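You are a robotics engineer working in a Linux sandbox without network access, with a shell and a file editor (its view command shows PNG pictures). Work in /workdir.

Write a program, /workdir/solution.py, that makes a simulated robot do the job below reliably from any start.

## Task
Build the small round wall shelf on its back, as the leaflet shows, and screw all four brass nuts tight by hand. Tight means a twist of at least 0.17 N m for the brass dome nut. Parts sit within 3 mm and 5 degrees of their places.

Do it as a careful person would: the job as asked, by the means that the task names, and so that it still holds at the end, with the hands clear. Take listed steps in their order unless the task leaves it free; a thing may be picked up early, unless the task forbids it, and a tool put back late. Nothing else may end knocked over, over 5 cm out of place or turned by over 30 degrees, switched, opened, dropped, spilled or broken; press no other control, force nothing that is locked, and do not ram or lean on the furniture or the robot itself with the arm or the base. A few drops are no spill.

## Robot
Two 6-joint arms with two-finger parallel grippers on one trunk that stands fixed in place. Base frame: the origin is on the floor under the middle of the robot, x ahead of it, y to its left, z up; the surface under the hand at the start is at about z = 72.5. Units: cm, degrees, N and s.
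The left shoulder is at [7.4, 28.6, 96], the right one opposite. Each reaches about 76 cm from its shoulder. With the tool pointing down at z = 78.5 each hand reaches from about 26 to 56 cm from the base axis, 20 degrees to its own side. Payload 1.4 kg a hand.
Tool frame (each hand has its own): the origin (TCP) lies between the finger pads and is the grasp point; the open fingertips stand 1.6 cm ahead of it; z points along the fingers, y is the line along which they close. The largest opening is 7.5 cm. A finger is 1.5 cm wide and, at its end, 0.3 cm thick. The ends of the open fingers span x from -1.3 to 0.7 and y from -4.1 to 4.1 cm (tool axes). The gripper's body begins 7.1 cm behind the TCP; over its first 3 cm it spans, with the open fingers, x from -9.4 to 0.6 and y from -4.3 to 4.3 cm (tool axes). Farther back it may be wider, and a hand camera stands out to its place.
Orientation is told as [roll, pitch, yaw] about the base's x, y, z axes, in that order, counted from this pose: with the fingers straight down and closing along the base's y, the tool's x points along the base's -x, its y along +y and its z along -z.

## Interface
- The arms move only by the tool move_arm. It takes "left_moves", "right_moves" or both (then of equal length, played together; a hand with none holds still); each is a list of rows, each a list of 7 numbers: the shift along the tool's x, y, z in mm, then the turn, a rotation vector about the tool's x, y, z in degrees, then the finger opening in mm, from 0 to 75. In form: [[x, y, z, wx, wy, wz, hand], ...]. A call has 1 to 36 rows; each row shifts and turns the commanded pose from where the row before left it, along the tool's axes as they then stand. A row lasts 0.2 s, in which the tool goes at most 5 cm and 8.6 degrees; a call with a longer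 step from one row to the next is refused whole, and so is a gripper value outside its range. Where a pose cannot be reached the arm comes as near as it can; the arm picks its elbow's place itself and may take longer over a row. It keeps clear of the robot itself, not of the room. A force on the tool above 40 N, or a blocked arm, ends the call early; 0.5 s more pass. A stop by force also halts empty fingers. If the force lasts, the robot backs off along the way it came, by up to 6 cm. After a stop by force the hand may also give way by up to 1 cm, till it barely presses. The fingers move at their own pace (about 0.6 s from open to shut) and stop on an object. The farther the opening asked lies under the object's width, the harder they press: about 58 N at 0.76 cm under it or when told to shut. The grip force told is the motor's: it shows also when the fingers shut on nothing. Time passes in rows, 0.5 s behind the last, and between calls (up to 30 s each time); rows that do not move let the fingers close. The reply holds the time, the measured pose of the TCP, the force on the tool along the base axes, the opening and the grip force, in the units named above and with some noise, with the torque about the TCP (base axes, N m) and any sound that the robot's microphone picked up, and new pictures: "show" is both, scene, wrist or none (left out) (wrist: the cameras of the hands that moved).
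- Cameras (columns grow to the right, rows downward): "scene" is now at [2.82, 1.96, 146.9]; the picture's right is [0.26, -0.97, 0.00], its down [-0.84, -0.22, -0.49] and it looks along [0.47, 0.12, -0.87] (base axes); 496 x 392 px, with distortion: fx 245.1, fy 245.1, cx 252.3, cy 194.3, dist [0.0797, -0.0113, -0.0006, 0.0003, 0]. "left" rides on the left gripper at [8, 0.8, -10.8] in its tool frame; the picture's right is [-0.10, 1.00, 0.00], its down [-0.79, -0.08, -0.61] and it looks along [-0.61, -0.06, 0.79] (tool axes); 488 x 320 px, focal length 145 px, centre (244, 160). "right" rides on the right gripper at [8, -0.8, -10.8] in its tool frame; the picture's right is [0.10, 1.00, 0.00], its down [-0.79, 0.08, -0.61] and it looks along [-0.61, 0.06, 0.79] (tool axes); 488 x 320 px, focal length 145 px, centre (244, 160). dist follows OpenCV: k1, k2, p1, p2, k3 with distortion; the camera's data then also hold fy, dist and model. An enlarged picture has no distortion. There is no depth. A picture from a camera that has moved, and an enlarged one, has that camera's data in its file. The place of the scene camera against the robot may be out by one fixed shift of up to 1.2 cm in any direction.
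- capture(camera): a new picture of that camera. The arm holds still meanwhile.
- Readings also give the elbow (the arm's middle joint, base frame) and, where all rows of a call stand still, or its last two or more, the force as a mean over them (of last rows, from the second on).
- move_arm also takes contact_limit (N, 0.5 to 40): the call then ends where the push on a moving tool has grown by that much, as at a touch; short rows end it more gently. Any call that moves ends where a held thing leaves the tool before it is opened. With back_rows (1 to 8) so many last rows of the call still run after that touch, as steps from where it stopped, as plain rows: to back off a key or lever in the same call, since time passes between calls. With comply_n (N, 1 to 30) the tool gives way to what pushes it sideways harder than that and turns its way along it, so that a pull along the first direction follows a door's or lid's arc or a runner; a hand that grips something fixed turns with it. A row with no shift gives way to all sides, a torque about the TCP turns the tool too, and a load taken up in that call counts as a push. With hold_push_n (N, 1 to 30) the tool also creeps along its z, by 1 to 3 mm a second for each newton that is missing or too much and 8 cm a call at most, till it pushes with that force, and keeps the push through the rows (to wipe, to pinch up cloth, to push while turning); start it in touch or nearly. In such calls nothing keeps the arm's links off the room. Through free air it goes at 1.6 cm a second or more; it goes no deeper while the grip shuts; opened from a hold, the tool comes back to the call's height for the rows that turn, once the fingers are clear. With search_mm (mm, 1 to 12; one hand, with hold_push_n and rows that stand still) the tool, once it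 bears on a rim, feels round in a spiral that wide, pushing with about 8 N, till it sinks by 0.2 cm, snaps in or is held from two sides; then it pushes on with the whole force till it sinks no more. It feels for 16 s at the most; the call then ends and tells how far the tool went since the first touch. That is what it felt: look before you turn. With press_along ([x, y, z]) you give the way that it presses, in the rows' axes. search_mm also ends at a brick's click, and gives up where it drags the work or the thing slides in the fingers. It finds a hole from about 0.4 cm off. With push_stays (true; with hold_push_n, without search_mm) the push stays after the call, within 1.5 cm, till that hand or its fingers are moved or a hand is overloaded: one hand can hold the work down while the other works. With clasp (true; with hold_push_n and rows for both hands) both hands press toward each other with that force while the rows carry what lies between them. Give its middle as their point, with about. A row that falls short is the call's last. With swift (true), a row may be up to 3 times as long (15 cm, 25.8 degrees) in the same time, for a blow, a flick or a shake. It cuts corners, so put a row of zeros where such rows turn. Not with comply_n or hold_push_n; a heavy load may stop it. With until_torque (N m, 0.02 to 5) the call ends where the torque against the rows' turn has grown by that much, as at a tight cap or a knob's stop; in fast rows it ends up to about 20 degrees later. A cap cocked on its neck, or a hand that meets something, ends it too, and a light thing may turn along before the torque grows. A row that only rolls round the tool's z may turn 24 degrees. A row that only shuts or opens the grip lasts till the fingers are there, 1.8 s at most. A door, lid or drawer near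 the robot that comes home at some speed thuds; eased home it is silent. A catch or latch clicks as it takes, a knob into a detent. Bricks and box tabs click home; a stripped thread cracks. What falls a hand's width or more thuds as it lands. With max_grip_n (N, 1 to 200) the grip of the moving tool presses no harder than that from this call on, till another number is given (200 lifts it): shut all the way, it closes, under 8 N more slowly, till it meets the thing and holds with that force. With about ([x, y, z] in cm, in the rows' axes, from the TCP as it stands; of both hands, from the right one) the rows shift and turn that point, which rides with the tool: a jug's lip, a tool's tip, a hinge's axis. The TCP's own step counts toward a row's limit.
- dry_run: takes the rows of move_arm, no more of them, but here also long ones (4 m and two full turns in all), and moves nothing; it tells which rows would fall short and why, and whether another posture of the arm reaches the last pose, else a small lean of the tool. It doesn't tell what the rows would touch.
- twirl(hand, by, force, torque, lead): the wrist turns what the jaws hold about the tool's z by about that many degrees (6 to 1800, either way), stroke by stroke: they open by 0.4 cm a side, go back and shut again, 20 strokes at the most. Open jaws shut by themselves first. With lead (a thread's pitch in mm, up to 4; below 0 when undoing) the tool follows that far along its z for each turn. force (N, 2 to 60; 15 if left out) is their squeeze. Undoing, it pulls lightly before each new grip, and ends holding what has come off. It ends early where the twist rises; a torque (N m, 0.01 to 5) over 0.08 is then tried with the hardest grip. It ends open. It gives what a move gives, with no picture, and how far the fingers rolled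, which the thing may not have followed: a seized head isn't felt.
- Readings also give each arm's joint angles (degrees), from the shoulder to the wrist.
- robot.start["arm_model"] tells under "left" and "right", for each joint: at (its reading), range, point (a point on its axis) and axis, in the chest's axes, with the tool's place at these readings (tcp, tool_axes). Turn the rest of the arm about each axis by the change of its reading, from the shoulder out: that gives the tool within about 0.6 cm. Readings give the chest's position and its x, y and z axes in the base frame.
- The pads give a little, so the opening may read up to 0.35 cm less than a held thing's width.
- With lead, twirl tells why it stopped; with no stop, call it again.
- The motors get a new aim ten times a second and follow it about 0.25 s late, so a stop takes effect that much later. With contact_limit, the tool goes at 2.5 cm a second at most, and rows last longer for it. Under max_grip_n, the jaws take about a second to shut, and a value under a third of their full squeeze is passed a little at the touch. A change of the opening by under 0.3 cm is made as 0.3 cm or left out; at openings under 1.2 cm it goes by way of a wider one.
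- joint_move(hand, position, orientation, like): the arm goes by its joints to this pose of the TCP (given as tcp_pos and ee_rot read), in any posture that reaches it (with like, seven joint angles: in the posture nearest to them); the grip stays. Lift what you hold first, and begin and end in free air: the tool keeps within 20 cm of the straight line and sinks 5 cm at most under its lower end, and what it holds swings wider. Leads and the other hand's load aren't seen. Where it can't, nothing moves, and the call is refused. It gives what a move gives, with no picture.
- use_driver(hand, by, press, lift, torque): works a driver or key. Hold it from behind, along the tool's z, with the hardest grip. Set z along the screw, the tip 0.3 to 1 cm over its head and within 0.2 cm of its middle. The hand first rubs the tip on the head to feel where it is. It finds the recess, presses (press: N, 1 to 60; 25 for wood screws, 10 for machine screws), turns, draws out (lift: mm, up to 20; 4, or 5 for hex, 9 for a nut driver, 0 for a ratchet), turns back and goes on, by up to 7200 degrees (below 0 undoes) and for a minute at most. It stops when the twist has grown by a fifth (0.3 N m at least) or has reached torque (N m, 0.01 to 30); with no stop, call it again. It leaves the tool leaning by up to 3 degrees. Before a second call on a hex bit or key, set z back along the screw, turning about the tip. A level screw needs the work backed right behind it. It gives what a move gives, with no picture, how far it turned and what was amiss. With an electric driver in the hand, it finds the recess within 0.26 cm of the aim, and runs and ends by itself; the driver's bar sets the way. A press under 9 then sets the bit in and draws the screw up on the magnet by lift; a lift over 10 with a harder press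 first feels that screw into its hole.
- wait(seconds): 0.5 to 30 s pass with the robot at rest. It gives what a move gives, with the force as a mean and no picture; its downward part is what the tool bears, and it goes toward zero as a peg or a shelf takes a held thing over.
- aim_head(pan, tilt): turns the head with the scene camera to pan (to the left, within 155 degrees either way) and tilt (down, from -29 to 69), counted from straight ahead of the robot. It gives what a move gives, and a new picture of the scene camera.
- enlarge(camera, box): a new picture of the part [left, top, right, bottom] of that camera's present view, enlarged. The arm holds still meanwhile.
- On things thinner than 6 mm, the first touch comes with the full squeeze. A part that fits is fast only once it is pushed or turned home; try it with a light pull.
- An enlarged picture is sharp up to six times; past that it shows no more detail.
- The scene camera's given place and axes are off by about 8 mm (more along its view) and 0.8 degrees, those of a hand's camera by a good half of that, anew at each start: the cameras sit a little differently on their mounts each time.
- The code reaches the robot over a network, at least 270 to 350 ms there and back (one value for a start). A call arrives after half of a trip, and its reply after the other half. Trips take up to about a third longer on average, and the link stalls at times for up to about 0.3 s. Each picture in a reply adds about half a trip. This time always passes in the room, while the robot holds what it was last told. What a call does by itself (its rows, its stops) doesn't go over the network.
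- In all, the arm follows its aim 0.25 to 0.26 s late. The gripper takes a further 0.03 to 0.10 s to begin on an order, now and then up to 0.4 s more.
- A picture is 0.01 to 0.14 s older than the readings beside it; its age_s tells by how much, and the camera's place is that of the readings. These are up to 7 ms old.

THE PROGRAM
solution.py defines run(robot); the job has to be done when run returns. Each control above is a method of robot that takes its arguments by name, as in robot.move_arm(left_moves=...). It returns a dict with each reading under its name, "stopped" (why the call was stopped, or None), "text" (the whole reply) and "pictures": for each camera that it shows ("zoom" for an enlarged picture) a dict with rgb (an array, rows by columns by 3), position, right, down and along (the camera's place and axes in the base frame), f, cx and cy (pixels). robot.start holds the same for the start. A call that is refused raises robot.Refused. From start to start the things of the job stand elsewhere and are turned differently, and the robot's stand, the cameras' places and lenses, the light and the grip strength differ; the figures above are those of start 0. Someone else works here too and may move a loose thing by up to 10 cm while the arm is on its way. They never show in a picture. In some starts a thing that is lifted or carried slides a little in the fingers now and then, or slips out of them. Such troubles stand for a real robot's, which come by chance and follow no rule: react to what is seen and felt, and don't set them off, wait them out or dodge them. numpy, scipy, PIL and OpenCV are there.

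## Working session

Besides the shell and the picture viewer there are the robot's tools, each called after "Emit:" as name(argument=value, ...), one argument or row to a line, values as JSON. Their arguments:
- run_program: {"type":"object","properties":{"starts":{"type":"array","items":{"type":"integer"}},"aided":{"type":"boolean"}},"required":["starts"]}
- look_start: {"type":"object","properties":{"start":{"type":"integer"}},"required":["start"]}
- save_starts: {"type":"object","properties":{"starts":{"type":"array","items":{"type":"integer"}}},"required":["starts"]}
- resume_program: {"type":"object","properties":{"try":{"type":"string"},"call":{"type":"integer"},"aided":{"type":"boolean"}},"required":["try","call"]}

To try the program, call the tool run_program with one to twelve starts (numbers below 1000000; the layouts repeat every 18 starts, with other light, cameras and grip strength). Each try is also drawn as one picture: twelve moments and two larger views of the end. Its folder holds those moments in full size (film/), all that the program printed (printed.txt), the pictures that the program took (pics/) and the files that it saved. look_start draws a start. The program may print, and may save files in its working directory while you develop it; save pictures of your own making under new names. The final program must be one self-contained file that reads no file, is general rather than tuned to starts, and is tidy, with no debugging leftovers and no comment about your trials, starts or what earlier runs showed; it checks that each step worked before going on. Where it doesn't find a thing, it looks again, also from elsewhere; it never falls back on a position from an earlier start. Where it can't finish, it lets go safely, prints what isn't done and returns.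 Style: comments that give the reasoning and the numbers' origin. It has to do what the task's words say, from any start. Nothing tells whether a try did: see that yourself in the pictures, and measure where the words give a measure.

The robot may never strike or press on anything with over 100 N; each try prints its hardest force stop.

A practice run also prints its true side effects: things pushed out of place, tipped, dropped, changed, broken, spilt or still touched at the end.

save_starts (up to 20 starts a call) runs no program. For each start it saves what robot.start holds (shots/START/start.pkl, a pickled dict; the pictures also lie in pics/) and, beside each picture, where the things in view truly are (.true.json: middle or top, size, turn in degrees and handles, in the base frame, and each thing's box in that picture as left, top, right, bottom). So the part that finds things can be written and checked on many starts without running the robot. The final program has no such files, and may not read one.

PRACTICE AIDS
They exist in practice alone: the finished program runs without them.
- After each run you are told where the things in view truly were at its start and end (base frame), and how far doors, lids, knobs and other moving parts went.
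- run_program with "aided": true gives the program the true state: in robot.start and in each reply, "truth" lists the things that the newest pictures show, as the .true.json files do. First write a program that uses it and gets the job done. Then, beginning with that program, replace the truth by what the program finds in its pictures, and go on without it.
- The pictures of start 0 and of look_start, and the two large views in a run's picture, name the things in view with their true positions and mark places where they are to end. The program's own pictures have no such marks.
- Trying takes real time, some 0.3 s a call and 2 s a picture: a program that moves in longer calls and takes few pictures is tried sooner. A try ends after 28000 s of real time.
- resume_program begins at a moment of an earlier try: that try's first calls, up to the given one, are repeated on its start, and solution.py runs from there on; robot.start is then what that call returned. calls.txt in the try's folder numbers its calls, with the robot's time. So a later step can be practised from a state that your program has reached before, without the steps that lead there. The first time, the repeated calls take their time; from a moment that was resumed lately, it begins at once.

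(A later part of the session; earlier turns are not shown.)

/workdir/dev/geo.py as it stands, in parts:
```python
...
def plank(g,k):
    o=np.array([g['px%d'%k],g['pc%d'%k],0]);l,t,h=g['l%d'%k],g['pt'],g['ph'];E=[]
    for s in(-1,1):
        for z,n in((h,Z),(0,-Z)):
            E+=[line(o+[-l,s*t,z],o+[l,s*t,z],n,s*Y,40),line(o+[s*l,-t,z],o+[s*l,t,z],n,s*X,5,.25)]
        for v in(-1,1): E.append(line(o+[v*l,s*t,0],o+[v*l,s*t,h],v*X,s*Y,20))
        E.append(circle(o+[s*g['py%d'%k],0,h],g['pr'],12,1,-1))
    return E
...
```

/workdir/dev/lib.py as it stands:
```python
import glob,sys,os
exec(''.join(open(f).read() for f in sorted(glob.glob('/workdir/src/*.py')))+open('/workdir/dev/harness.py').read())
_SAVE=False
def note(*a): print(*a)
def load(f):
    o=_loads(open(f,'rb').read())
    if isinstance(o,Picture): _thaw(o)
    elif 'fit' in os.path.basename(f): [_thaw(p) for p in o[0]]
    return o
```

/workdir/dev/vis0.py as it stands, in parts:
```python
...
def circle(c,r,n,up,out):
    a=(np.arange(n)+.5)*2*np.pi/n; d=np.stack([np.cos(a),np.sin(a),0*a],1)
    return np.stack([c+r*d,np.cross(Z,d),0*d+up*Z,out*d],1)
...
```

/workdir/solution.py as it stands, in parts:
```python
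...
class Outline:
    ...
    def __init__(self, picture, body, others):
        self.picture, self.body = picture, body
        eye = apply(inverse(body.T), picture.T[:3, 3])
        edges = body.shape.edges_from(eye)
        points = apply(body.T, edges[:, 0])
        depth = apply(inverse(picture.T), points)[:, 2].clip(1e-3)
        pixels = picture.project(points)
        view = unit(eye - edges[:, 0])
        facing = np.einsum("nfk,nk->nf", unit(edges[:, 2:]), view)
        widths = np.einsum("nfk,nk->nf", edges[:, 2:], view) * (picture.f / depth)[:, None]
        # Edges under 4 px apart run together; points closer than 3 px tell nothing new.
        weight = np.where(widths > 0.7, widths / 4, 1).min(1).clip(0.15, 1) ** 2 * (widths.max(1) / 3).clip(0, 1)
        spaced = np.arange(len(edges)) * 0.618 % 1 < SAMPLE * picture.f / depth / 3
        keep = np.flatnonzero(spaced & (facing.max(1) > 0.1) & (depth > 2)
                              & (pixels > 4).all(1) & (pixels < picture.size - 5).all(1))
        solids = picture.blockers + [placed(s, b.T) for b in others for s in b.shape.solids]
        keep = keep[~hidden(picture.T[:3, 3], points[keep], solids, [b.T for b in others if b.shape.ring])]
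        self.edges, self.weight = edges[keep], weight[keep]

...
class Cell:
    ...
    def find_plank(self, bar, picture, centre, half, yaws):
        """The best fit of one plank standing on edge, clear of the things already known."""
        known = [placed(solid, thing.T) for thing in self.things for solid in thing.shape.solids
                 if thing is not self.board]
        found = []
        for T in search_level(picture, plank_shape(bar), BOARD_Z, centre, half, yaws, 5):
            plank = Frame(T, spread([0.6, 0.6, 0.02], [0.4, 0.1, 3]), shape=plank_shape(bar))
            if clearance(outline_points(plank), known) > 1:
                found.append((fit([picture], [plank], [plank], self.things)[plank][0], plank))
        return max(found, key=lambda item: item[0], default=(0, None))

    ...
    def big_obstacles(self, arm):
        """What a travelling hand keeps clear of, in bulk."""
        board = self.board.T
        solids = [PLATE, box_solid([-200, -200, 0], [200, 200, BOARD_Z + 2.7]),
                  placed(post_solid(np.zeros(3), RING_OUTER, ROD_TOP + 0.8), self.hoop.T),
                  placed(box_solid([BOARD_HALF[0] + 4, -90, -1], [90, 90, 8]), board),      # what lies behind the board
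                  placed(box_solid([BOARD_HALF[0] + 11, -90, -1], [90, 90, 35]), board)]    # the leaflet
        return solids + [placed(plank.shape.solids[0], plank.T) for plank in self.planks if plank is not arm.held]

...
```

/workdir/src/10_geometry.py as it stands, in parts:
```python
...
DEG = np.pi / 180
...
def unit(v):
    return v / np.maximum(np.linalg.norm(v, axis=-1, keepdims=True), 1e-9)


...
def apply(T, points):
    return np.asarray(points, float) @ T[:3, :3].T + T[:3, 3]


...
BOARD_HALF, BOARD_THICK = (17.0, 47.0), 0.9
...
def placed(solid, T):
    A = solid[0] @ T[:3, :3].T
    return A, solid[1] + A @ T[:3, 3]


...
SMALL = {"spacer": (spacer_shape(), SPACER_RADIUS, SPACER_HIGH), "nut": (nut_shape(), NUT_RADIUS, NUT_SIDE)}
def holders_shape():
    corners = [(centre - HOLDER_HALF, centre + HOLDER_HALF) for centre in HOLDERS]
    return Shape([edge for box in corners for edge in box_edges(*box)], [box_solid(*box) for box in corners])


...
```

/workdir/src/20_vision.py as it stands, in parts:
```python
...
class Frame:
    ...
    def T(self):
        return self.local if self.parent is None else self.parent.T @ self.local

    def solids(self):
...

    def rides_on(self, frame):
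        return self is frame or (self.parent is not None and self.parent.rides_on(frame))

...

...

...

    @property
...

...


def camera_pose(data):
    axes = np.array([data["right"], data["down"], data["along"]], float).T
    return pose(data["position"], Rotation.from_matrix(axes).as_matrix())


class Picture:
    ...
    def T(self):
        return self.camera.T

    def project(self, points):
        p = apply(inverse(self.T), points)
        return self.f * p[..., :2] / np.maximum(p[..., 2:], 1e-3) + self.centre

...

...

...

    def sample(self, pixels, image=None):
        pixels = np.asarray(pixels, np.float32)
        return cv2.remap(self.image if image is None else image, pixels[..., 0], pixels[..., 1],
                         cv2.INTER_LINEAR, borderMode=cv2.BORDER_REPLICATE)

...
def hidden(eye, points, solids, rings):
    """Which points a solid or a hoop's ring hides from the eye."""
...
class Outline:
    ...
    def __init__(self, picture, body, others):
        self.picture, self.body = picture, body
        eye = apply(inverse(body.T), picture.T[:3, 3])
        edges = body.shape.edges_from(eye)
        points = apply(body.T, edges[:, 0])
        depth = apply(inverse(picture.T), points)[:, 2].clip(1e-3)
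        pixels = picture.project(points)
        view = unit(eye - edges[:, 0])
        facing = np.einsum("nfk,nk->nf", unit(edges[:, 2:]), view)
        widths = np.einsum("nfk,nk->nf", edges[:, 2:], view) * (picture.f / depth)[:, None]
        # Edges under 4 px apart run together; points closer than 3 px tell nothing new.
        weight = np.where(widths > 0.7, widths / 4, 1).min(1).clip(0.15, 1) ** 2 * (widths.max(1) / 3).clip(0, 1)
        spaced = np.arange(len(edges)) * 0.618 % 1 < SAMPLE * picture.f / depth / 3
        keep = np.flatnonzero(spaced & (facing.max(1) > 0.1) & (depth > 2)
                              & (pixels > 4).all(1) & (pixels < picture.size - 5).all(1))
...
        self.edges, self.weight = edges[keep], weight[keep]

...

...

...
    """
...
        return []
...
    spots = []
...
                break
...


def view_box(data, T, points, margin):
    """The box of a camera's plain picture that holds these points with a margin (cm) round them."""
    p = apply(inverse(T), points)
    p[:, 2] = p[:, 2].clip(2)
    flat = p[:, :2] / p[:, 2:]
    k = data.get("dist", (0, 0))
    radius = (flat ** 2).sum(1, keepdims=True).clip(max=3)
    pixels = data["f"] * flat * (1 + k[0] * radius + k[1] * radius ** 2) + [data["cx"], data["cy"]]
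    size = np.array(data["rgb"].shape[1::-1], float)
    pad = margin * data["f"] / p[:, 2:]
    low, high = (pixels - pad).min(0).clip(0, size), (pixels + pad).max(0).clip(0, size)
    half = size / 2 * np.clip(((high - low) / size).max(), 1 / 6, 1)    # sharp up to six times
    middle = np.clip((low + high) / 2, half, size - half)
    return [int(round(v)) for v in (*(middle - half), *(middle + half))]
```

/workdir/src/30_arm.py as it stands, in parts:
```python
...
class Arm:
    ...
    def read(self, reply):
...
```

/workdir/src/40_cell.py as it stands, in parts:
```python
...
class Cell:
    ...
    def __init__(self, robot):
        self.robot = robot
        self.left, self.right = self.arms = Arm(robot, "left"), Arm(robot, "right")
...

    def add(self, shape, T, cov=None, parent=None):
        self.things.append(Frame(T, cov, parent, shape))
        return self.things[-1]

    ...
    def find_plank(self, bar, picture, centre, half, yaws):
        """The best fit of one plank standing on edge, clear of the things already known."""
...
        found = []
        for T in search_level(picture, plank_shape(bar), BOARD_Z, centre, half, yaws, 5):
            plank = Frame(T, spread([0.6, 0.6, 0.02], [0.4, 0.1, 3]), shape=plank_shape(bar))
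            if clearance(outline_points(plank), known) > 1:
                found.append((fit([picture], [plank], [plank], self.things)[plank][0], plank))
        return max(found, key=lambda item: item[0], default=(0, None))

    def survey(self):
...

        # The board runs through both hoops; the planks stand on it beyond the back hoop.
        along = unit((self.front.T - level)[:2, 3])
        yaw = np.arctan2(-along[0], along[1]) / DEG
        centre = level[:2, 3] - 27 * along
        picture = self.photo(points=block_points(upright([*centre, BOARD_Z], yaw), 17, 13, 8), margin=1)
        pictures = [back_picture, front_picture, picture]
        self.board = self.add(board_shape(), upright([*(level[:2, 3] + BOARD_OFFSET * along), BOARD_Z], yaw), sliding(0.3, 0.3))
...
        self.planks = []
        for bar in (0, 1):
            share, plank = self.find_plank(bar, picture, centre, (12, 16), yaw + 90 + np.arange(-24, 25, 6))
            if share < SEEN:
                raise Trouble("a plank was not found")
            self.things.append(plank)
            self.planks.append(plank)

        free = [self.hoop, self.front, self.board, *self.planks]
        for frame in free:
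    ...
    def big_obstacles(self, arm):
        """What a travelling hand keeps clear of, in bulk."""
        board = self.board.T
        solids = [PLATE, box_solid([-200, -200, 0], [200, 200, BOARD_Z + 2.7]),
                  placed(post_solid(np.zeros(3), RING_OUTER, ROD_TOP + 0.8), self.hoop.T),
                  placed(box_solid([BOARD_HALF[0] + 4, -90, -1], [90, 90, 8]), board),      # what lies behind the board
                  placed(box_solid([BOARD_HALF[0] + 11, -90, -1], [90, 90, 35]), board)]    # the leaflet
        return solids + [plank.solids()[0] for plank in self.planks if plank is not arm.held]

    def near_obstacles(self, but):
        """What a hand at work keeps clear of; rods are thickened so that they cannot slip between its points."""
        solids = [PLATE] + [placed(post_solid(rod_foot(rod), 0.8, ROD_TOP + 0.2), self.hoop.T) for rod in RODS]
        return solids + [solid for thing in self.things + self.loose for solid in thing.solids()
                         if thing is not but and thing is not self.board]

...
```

```bash
cd /workdir; python3 - <<'E'
p='src/20_vision.py'; s=open(p).read()
s=s.replace('''    def sample(self, pixels, image=None):''','''    def covers(self, points):
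        pixels = self.project(points)
        return ((pixels > 0) & (pixels < self.size - 1)).all(-1)

    def hides(self, points, things):
        """Which points lie behind the robot or behind one of these things."""
        solids = self.blockers + [solid for thing in things for solid in thing.solids()]
        return hidden(self.T[:3, 3], points, solids, [thing.T for thing in things if thing.shape.ring])

    def sample(self, pixels, image=None):''')
s=s.replace('''        solids = picture.blockers + [placed(s, b.T) for b in others for s in b.shape.solids]
        keep = keep[~hidden(picture.T[:3, 3], points[keep], solids, [b.T for b in others if b.shape.ring])]
''','''        keep = keep[~picture.hides(points[keep], others)]
''')
s=s.replace('''    def rides_on(self, frame):''','''    def solids(self):
        return [placed(solid, self.T) for solid in self.shape.solids]

    def rides_on(self, frame):''')
s=s.replace('''def camera_pose(data):''','''class SmallPart(Frame):
    """A spacer or a nut."""

    def __init__(self, kind, T, cov=None):
        super().__init__(T, cov, shape=SMALL[kind][0])
        self.kind, (self.radius, self.height) = kind, SMALL[kind][1:]

    @property
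    def centre(self):
        return apply(self.T, self.height / 2 * Z)

    def tilt(self, axis=None):
        """How many degrees its axis is from upright; a spacer is the same either way up."""
        up = (self.T[:3, 2] if axis is None else axis)[2]
        return np.arccos(np.clip(abs(up) if self.kind == "spacer" else up, -1, 1)) / DEG


def camera_pose(data):''')
s=s.replace('''def view_box(''','''def colour_spots(picture, board, things):
    """White and brass-coloured patches of a small part's size on and round the board.

    The picture is laid flat as if seen from above; the grey board gives the white balance.
    Returns (merit, kind, point), best first.
    """
    cell, (half_x, half_y) = 0.15, np.add(BOARD_HALF, 12)
    grid = np.stack(np.meshgrid(np.arange(-half_x, half_x, cell), np.arange(-half_y, half_y, cell), [0.8]), -1)[:, :, 0]
    points = apply(board, grid)
    inside = picture.covers(points) & (unit(picture.T[:3, 3] - points)[..., 2] > 0.4)
    on_board = inside & (abs(grid[..., :2]) < BOARD_HALF).all(2)
    if not on_board.any():
        return []
    top = picture.sample(picture.project(points).clip(-1, 1000))
    plain = top[on_board & (np.ptp(top, axis=2) < 0.3 * top.max(2))]
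    if len(plain) > 100:
        top = top * np.median(plain.mean(1, keepdims=True) / plain.clip(1), 0)
    ground = cv2.medianBlur(top.min(2).clip(0, 255).astype(np.uint8), 41)
    red, green, blue = np.moveaxis(top, 2, 0)
    warmth = (red - blue) / (red + blue + 10)
    masks = {"spacer": (top.min(2) > np.minimum(1.35 * ground + 15, 0.5 * ground + 115)) & (abs(warmth) < 0.1),
             "nut": (warmth > 0.15) & (green < red) & (green > 0.35 * red + 0.65 * blue)}
    offsets = np.hypot(*np.mgrid[-20:21, -20:21]) * cell
    spots = []
    for kind, mask in masks.items():
        mask &= inside
        mask[mask] = ~(picture.hides(points[mask], things) | picture.hides(points[mask] - 0.7 * Z, things))
        radius = SMALL[kind][1]
        disc, rim = offsets < radius, abs(offsets - radius - 1.1) < 0.35
        merit = cv2.filter2D(mask.astype(np.float32), -1, disc / disc.sum() - 1.5 * rim / rim.sum())
        for _ in range(12):
            best = np.unravel_index(merit.argmax(), merit.shape)
            if merit[best] < 0.28:
                break
            spots.append((merit[best], kind, points[best]))
            cv2.circle(merit, best[::-1], int(1.7 * radius / cell), 0, -1)
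    # A nut's highlights are white too.
    nuts = [point for _, kind, point in spots if kind == "nut"]
    spots = [spot for spot in spots if spot[1] == "nut" or all(np.linalg.norm(spot[2] - nut) > 1.4 for nut in nuts)]
    return sorted(spots, key=lambda spot: -spot[0])


def view_box(''')
open(p,'w').write(s)
p='src/40_cell.py'; s=open(p).read()
s=s.replace('''        known = [placed(solid, thing.T) for thing in self.things for solid in thing.shape.solids
                 if thing is not self.board]''','''        known = [solid for thing in self.things for solid in thing.solids() if not thing.rides_on(self.board)]''')
s=s.replace('''        self.planks = []
''','''        self.holders = self.add(holders_shape(), np.eye(4), parent=self.board)
        self.planks = []
''')
s=s.replace('''[placed(plank.shape.solids[0], plank.T) for plank in self.planks if plank is not arm.held]''','''[plank.solids()[0] for plank in self.planks if plank is not arm.held]''')
s=s.replace('''[placed(solid, thing.T) for thing in self.things for solid in thing.shape.solids
                         if thing is not but and thing is not self.board]''','''[solid for thing in self.things + self.loose for solid in thing.solids()
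                         if thing is not but and thing is not self.board]''')
s=s.replace('''        self.things = []
''','''        self.things = []    # what is known exactly enough to fit pictures to
        self.loose = []     # the small parts that still lie about
''')
open(p,'w').write(s)
E
cat > dev/t_spots.py <<'E'
exec(open('/workdir/dev/lib.py').read())
import time
def test(ck,pic):
    j,_=load(ck); p=load(pic)
    if not hasattr(j,'holders'): j.holders=j.add(holders_shape(),np.eye(4),parent=j.board)
    t=time.time(); sp=colour_spots(p,j.board.T,[x for x in j.things if x is not j.board])
    print(pic,'%.2fs'%(time.time()-t),' '.join('%s%.2f(%.1f,%.1f)'%(k[0].upper(),m,*q[:2]) for m,k,q in sp))
for s,c in ((0,99),(1,127),(11,115),(16,112)):
    test(f'runs/016_start{s}/ck{c:04d}.pkl',f'runs/016_start{s}/pic{c:04d}.pkl')
    test(f'runs/016_start{s}/ck{c:04d}.pkl',f'runs/016_start{s}/pic{c+2:04d}.pkl')
for k in (102,103,107,112,117): test('runs/017_start0/ck0104.pkl',f'runs/017_start0/pic{k:04d}.pkl')
for s in (0,1,6,11,16):
    for k in (14,17): test(f'runs/016_start{s}/ck0017.pkl',f'runs/016_start{s}/pic{k:04d}.pkl')
E
python3 dev/t_spots.py
```

```text
runs/016_start0/pic0099.pkl 0.32s N0.94(48.6,-31.2) N0.94(55.5,-31.2) N0.94(41.7,-31.3) N0.88(37.4,-24.3) S0.85(66.9,-32.9) S0.83(55.6,-27.0) S0.83(60.8,-25.5) S0.83(46.4,-22.8) S0.79(22.2,-2.3) S0.79(32.2,-22.2) S0.71(66.8,-28.7) S0.64(22.2,-6.4) S0.59(22.2,-4.9) S0.59(22.3,-10.7) N0.58(24.0,-12.4) N0.54(23.9,-19.6) S0.48(22.3,-7.7) N0.48(24.1,-22.9) N0.48(23.5,-8.5) S0.47(22.3,-9.2) N0.46(24.2,-25.0) N0.45(23.9,-17.0) N0.42(23.9,-14.6) N0.41(24.4,-27.1)
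runs/016_start0/pic0101.pkl 0.35s N0.97(41.6,-31.5) N0.97(48.5,-31.5) N0.95(55.2,-31.2) N0.93(37.3,-24.4) S0.88(46.1,-22.8) N0.71(47.9,22.2) N0.68(45.4,22.5) N0.66(65.2,1.1) S0.64(59.9,-25.1) S0.61(71.3,-18.2) S0.60(67.4,-25.4) S0.58(32.2,-22.2) N0.52(68.1,8.9) N0.46(58.8,-40.7) N0.41(57.6,1.5) N0.39(41.7,-6.7) N0.38(37.0,-4.8) S0.35(49.1,15.6) S0.34(34.3,-2.4) S0.29(49.1,12.7) S0.29(33.1,-1.2) S0.28(49.1,20.7)
runs/016_start1/pic0127.pkl 0.26s N0.95(60.7,-33.7) N0.94(54.1,-35.5) N0.94(49.8,-35.2) N0.88(41.5,-33.5) S0.86(72.3,-37.2) S0.84(34.0,-34.8) S0.84(59.6,-29.5) S0.83(43.4,-29.7) S0.81(40.1,-27.3) S0.80(72.1,-32.9) N0.53(28.5,-6.7) N0.48(28.6,-13.5) N0.48(28.3,-11.2) N0.41(38.0,-44.6) N0.40(29.7,-26.7) N0.40(32.0,-44.4) N0.40(29.7,-28.9) N0.39(42.1,-48.6)
runs/016_start1/pic0129.pkl 0.37s N0.96(49.6,-35.3) N0.96(41.4,-33.6) N0.95(54.0,-35.8) N0.86(60.3,-34.0) S0.82(43.2,-29.9) S0.81(39.9,-27.6) N0.75(73.2,3.6) N0.70(50.8,17.2) N0.63(53.5,16.9) N0.62(71.4,-0.3) N0.46(52.1,-50.8) N0.42(46.6,-11.0) N0.41(50.9,-11.6) N0.40(48.7,-11.5) S0.38(77.0,-22.5) S0.37(72.8,-29.0) S0.34(39.6,-6.3) S0.31(75.5,-25.2) S0.30(38.7,-5.3)
runs/016_start11/pic0115.pkl 0.27s S0.96(57.4,-40.7) N0.89(38.0,-39.3) N0.88(42.6,-38.3) N0.88(31.8,-39.2) N0.87(27.2,-35.6) S0.83(51.5,-35.2) S0.82(20.0,-30.5) S0.80(36.4,-31.5) S0.72(40.9,-30.2) S0.69(57.3,-36.3) N0.52(34.6,-48.5) N0.44(42.3,-49.2) N0.44(37.8,-50.8) N0.39(48.5,-6.2) N0.36(21.5,-47.8) N0.34(34.7,-52.6) N0.34(37.7,-48.7) N0.34(42.5,-51.9)
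runs/016_start11/pic0117.pkl 0.38s N0.99(32.0,-39.2) N0.98(38.0,-39.3) N0.98(42.5,-38.1) N0.97(27.3,-36.0) S0.88(36.2,-31.3) S0.75(40.9,-30.0) N0.69(36.4,14.6) S0.66(58.4,-33.2) N0.60(39.0,14.1) N0.59(55.7,-7.4) N0.53(59.1,0.7) N0.51(36.2,-52.9) N0.41(37.6,-48.0) N0.40(61.8,-2.5) N0.40(61.1,1.6) S0.34(49.4,-4.8) S0.31(48.7,-6.1) S0.30(61.8,-26.6)
runs/016_start16/pic0112.pkl 0.29s N0.94(38.7,-25.6) N0.93(45.3,-24.4) N0.92(31.6,-25.5) S0.88(57.3,-27.7) S0.82(43.6,-20.3) S0.82(35.6,-19.1) S0.82(45.1,-16.7) S0.81(22.2,-16.3) S0.77(57.2,-23.0) S0.72(51.6,-36.0) N0.70(19.8,-35.2) S0.68(58.7,-38.7) S0.61(52.9,-36.2) S0.57(56.1,-36.2) N0.50(25.8,-35.5) S0.47(57.7,-37.7) N0.35(51.2,-41.1) N0.35(30.4,-34.9) N0.33(30.4,-37.6) N0.32(24.7,-37.5) S0.32(54.7,-35.9) N0.32(57.3,-34.9)
runs/016_start16/pic0114.pkl 0.36s N0.96(38.7,-25.8) N0.95(31.9,-25.6) S0.93(45.0,-16.7) S0.92(27.0,12.8) N0.82(45.0,-24.5) S0.82(35.8,-19.3) N0.67(35.7,28.0) N0.65(38.6,27.8) S0.58(27.5,17.9) S0.52(58.0,-19.3) N0.50(56.8,9.8) N0.48(57.6,12.7) N0.39(41.1,-6.1) N0.37(33.2,-1.2) S0.36(22.3,-16.4) N0.35(28.6,0.7) N0.35(31.0,-0.7) S0.34(50.5,-35.2) N0.33(37.3,-1.3)
runs/017_start0/pic0102.pkl 0.18s N0.91(48.8,-31.4) N0.90(41.6,-31.2) S0.88(66.2,-28.7) S0.87(61.0,-25.5) S0.86(55.7,-27.0) S0.83(46.3,-22.6) S0.65(47.4,4.3) N0.52(46.9,-6.9) N0.51(37.7,-24.1) S0.50(66.4,-27.4) N0.44(40.6,-6.7) S0.40(46.1,-33.9) N0.34(49.0,-6.8) N0.33(44.8,-7.2) S0.32(51.3,-5.4) N0.31(42.7,-7.3) S0.29(65.3,-29.8)
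runs/017_start0/pic0103.pkl 0.11s N0.90(48.8,-31.2)
runs/017_start0/pic0107.pkl 0.13s N0.92(41.7,-31.2) S0.83(46.6,-22.5) N0.73(48.8,-31.1) N0.39(49.9,-20.7) N0.37(48.6,-39.2) N0.34(45.5,-39.1) N0.30(39.4,-20.7) N0.28(46.7,-30.9)
runs/017_start0/pic0112.pkl 0.16s N0.91(41.4,-30.9) S0.89(55.1,-26.7) N0.89(48.5,-31.1) S0.85(46.1,-22.8) S0.83(60.4,-25.2) N0.65(54.8,-30.2) S0.64(48.0,-40.4) S0.48(59.2,-24.5) S0.45(38.4,-39.0) S0.44(34.7,-39.6) N0.44(41.4,-37.9) N0.43(46.2,-37.9) S0.40(54.1,-25.8) S0.34(56.2,-27.6) S0.33(61.4,-26.1) S0.33(50.7,-39.0) N0.31(53.0,-37.8)
runs/017_start0/pic0117.pkl 0.21s S0.92(35.0,-16.6) N0.90(55.4,-31.1) N0.89(48.5,-31.1) S0.85(55.6,-26.9) S0.85(60.8,-25.4) N0.84(41.6,-31.0) S0.81(46.3,-22.5) N0.78(37.4,-24.6) S0.74(36.3,0.9) S0.66(66.3,-29.5) S0.64(67.6,-25.7) S0.62(47.1,-10.2) S0.58(39.9,-5.4) S0.57(70.0,-22.0) N0.56(45.9,-7.5) S0.53(44.5,-6.3) N0.44(50.6,-14.4) N0.42(42.6,-7.3) N0.38(38.1,-5.7) N0.35(40.5,-7.0) N0.31(50.5,-21.3) N0.30(39.1,-20.5) N0.29(34.9,-3.9)
runs/016_start0/pic0014.pkl 0.62s N0.99(49.5,-31.7) S0.99(61.7,-26.0) N0.99(56.6,-31.8) N0.96(42.2,-31.9) S0.92(68.1,-29.0) S0.91(68.3,-32.9) N0.85(37.9,-24.6) S0.81(32.8,-22.6) N0.76(20.6,32.9) S0.75(72.2,-20.8) S0.73(21.9,35.3) S0.70(24.9,58.3) S0.67(56.6,-27.6) S0.65(74.0,-18.4) S0.62(19.9,-19.4) S0.61(22.4,-24.2) S0.61(24.8,32.3) N0.59(23.9,-20.3) N0.56(50.0,48.7) N0.54(49.9,36.6) N0.51(37.8,36.6) N0.50(37.8,48.8) N0.50(23.4,15.1) N0.48(24.2,-26.6)
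runs/016_start0/pic0017.pkl 0.33s N1.00(41.7,-31.3) N1.00(48.6,-31.2) N1.00(55.5,-31.2) N0.99(37.4,-24.3) S0.94(67.2,-32.5) S0.88(71.0,-28.3) S0.83(60.8,-25.5) S0.82(32.3,-22.2) S0.80(55.7,-27.2) S0.78(70.7,-20.9) S0.73(67.1,-28.6) S0.67(71.0,-24.5) S0.59(24.7,-4.9) S0.56(24.6,-2.2) S0.55(70.3,-23.3) N0.51(68.5,-0.5) N0.47(67.7,4.6) N0.40(59.1,4.2) N0.38(39.8,-40.5) N0.36(67.2,2.2) N0.35(43.5,-40.6) N0.33(23.4,0.8) N0.32(28.8,-40.1)
runs/016_start1/pic0014.pkl 0.58s S1.00(34.0,-34.9) N1.00(41.1,-33.2) N1.00(60.1,-33.3) S0.98(59.0,-29.4) S0.90(71.5,-36.5) N0.89(53.7,-34.9) N0.87(49.3,-34.9) N0.85(54.7,31.9) S0.84(39.8,-27.2) N0.81(54.8,43.4) S0.81(75.8,-24.5) N0.76(42.7,31.8) N0.71(42.8,43.8) N0.70(27.3,62.1) S0.68(26.9,-26.5) N0.68(23.7,30.4) S0.65(25.4,-24.3) N0.65(28.5,-21.9) S0.64(29.8,33.8) S0.63(30.1,64.2) S0.63(43.1,-29.6) S0.63(30.1,61.1) N0.63(27.9,30.3) S0.62(30.1,67.2)
runs/016_start1/pic0017.pkl 0.33s N1.00(54.1,-35.5) N1.00(49.8,-35.2) N1.00(60.9,-33.7) N0.97(41.5,-33.5) S0.95(72.6,-36.8) S0.88(34.0,-34.8) S0.82(59.6,-29.7) S0.80(76.6,-32.6) S0.80(43.3,-29.9) S0.79(76.5,-24.9) S0.78(40.1,-27.3) S0.77(72.4,-32.9) S0.76(30.0,-3.6) S0.65(77.1,-28.8) S0.61(29.9,-11.7) S0.61(30.0,-6.3) N0.60(50.0,-48.7) N0.55(42.4,-47.1) N0.55(74.2,-5.0) N0.43(64.0,-1.5) N0.39(73.2,-0.8) N0.39(55.0,-45.5) N0.39(46.3,-45.1) N0.38(50.5,-45.2)
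runs/016_start6/pic0014.pkl 0.66s S1.00(54.0,-25.4) S1.00(63.7,-23.5) N1.00(46.5,-25.3) S0.99(71.6,-31.4) N0.95(53.1,-30.3) S0.91(31.3,-19.1) N0.90(33.2,-29.4) N0.87(60.0,-30.3) S0.77(26.4,-23.0) N0.71(53.6,37.5) N0.71(53.6,49.3) S0.71(78.6,-31.2) S0.70(24.1,35.9) S0.67(28.6,54.1) S0.67(28.6,65.2) N0.65(41.5,37.4) S0.62(28.6,57.1) S0.62(28.6,62.4) N0.61(41.6,49.7) N0.61(28.4,-38.3) S0.60(28.6,66.7) N0.60(27.2,38.7) N0.56(24.7,-37.2) N0.56(28.1,-15.8)
runs/016_start6/pic0017.pkl 0.34s N1.00(46.3,-25.1) S0.97(76.3,-23.3) S0.96(71.7,-31.4) N0.96(53.3,-30.2) S0.94(76.1,-27.0) N0.91(60.2,-30.1) N0.90(33.3,-29.1) S0.84(64.0,-23.5) S0.81(54.1,-25.2) S0.81(31.2,-18.9) S0.80(39.0,-21.3) S0.75(75.9,-19.4) S0.67(71.4,-27.5) N0.58(50.1,-43.2) N0.55(38.0,-39.9) N0.55(33.4,-39.6) N0.52(73.3,0.2) N0.51(42.1,-40.7) N0.45(72.6,5.8) N0.42(45.5,-42.2) N0.37(45.8,-39.8)
runs/016_start11/pic0014.pkl 0.55s S1.00(51.4,-35.2) N1.00(31.7,-39.2) N1.00(37.7,-39.3) N1.00(42.3,-38.3) N1.00(27.0,-36.2) S0.93(63.9,-40.9) S0.93(57.3,-40.7) S0.78(20.0,-30.5) S0.76(61.2,-28.7) N0.59(42.5,-49.2) N0.54(40.5,28.6) N0.49(34.4,-48.2) N0.48(40.5,40.8) N0.43(28.2,28.9) N0.43(42.8,-52.8) S0.42(62.7,-26.1) N0.36(45.8,-10.6) N0.35(64.3,-15.3) S0.34(64.2,-25.9) S0.30(49.2,46.4) S0.30(53.1,38.6) S0.30(44.2,50.4) S0.29(53.3,36.5)
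runs/016_start11/pic0017.pkl 0.30s N0.98(27.3,-36.0) N0.97(31.8,-39.2) N0.97(38.0,-39.3) S0.95(57.4,-40.4) N0.94(42.6,-38.3) S0.88(60.8,-36.7) S0.83(51.4,-35.1) S0.79(20.0,-30.5) N0.74(57.1,-5.7) S0.67(57.3,-36.5) N0.52(42.3,-48.9) S0.51(60.4,-32.8) S0.50(60.3,-30.1) N0.44(42.6,-52.8) N0.39(37.6,-48.6) N0.37(37.8,-51.0) S0.36(61.2,-41.8) N0.36(49.3,-4.6) N0.35(34.8,-52.3) N0.34(34.6,-48.1)
runs/016_start16/pic0014.pkl 0.48s S1.00(44.5,-20.9) N0.99(32.5,-26.0) N0.99(46.0,-25.1) S0.98(36.4,-19.7) N0.95(39.6,-26.1) S0.93(22.3,-16.8) S0.92(58.4,-28.3) S0.84(56.8,-37.1) S0.65(64.1,-13.4) S0.60(51.5,18.6) S0.60(46.2,26.6) N0.60(20.1,-36.0) S0.59(52.0,13.0) S0.57(42.3,24.1) S0.57(58.1,-24.1) S0.55(43.7,36.9) N0.50(43.8,65.1) N0.47(64.3,-0.5) N0.46(51.1,-41.1) N0.43(42.2,5.2) N0.41(51.2,8.7) N0.39(43.7,60.1) N0.38(47.7,62.8) N0.38(42.2,7.5)
runs/016_start16/pic0017.pkl 0.31s N0.99(45.3,-24.4) N0.97(31.6,-25.5) N0.97(38.7,-25.6) S0.93(57.3,-27.4) S0.87(60.8,-22.6) S0.82(43.6,-20.3) S0.82(22.0,-16.3) S0.79(35.6,-19.1) S0.78(62.1,-36.6) S0.76(57.0,-23.3) S0.75(50.8,-36.0) N0.75(57.0,7.6) N0.64(57.1,11.9) S0.62(60.4,-18.6) S0.58(52.8,-36.3) N0.57(19.9,-35.1) S0.52(56.2,-36.2) S0.49(60.7,-36.0) N0.49(30.7,-37.6) N0.40(30.6,-34.9) N0.40(24.7,-37.2) N0.39(51.1,-41.1) N0.30(24.6,-34.7) N0.29(57.6,5.5)
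```

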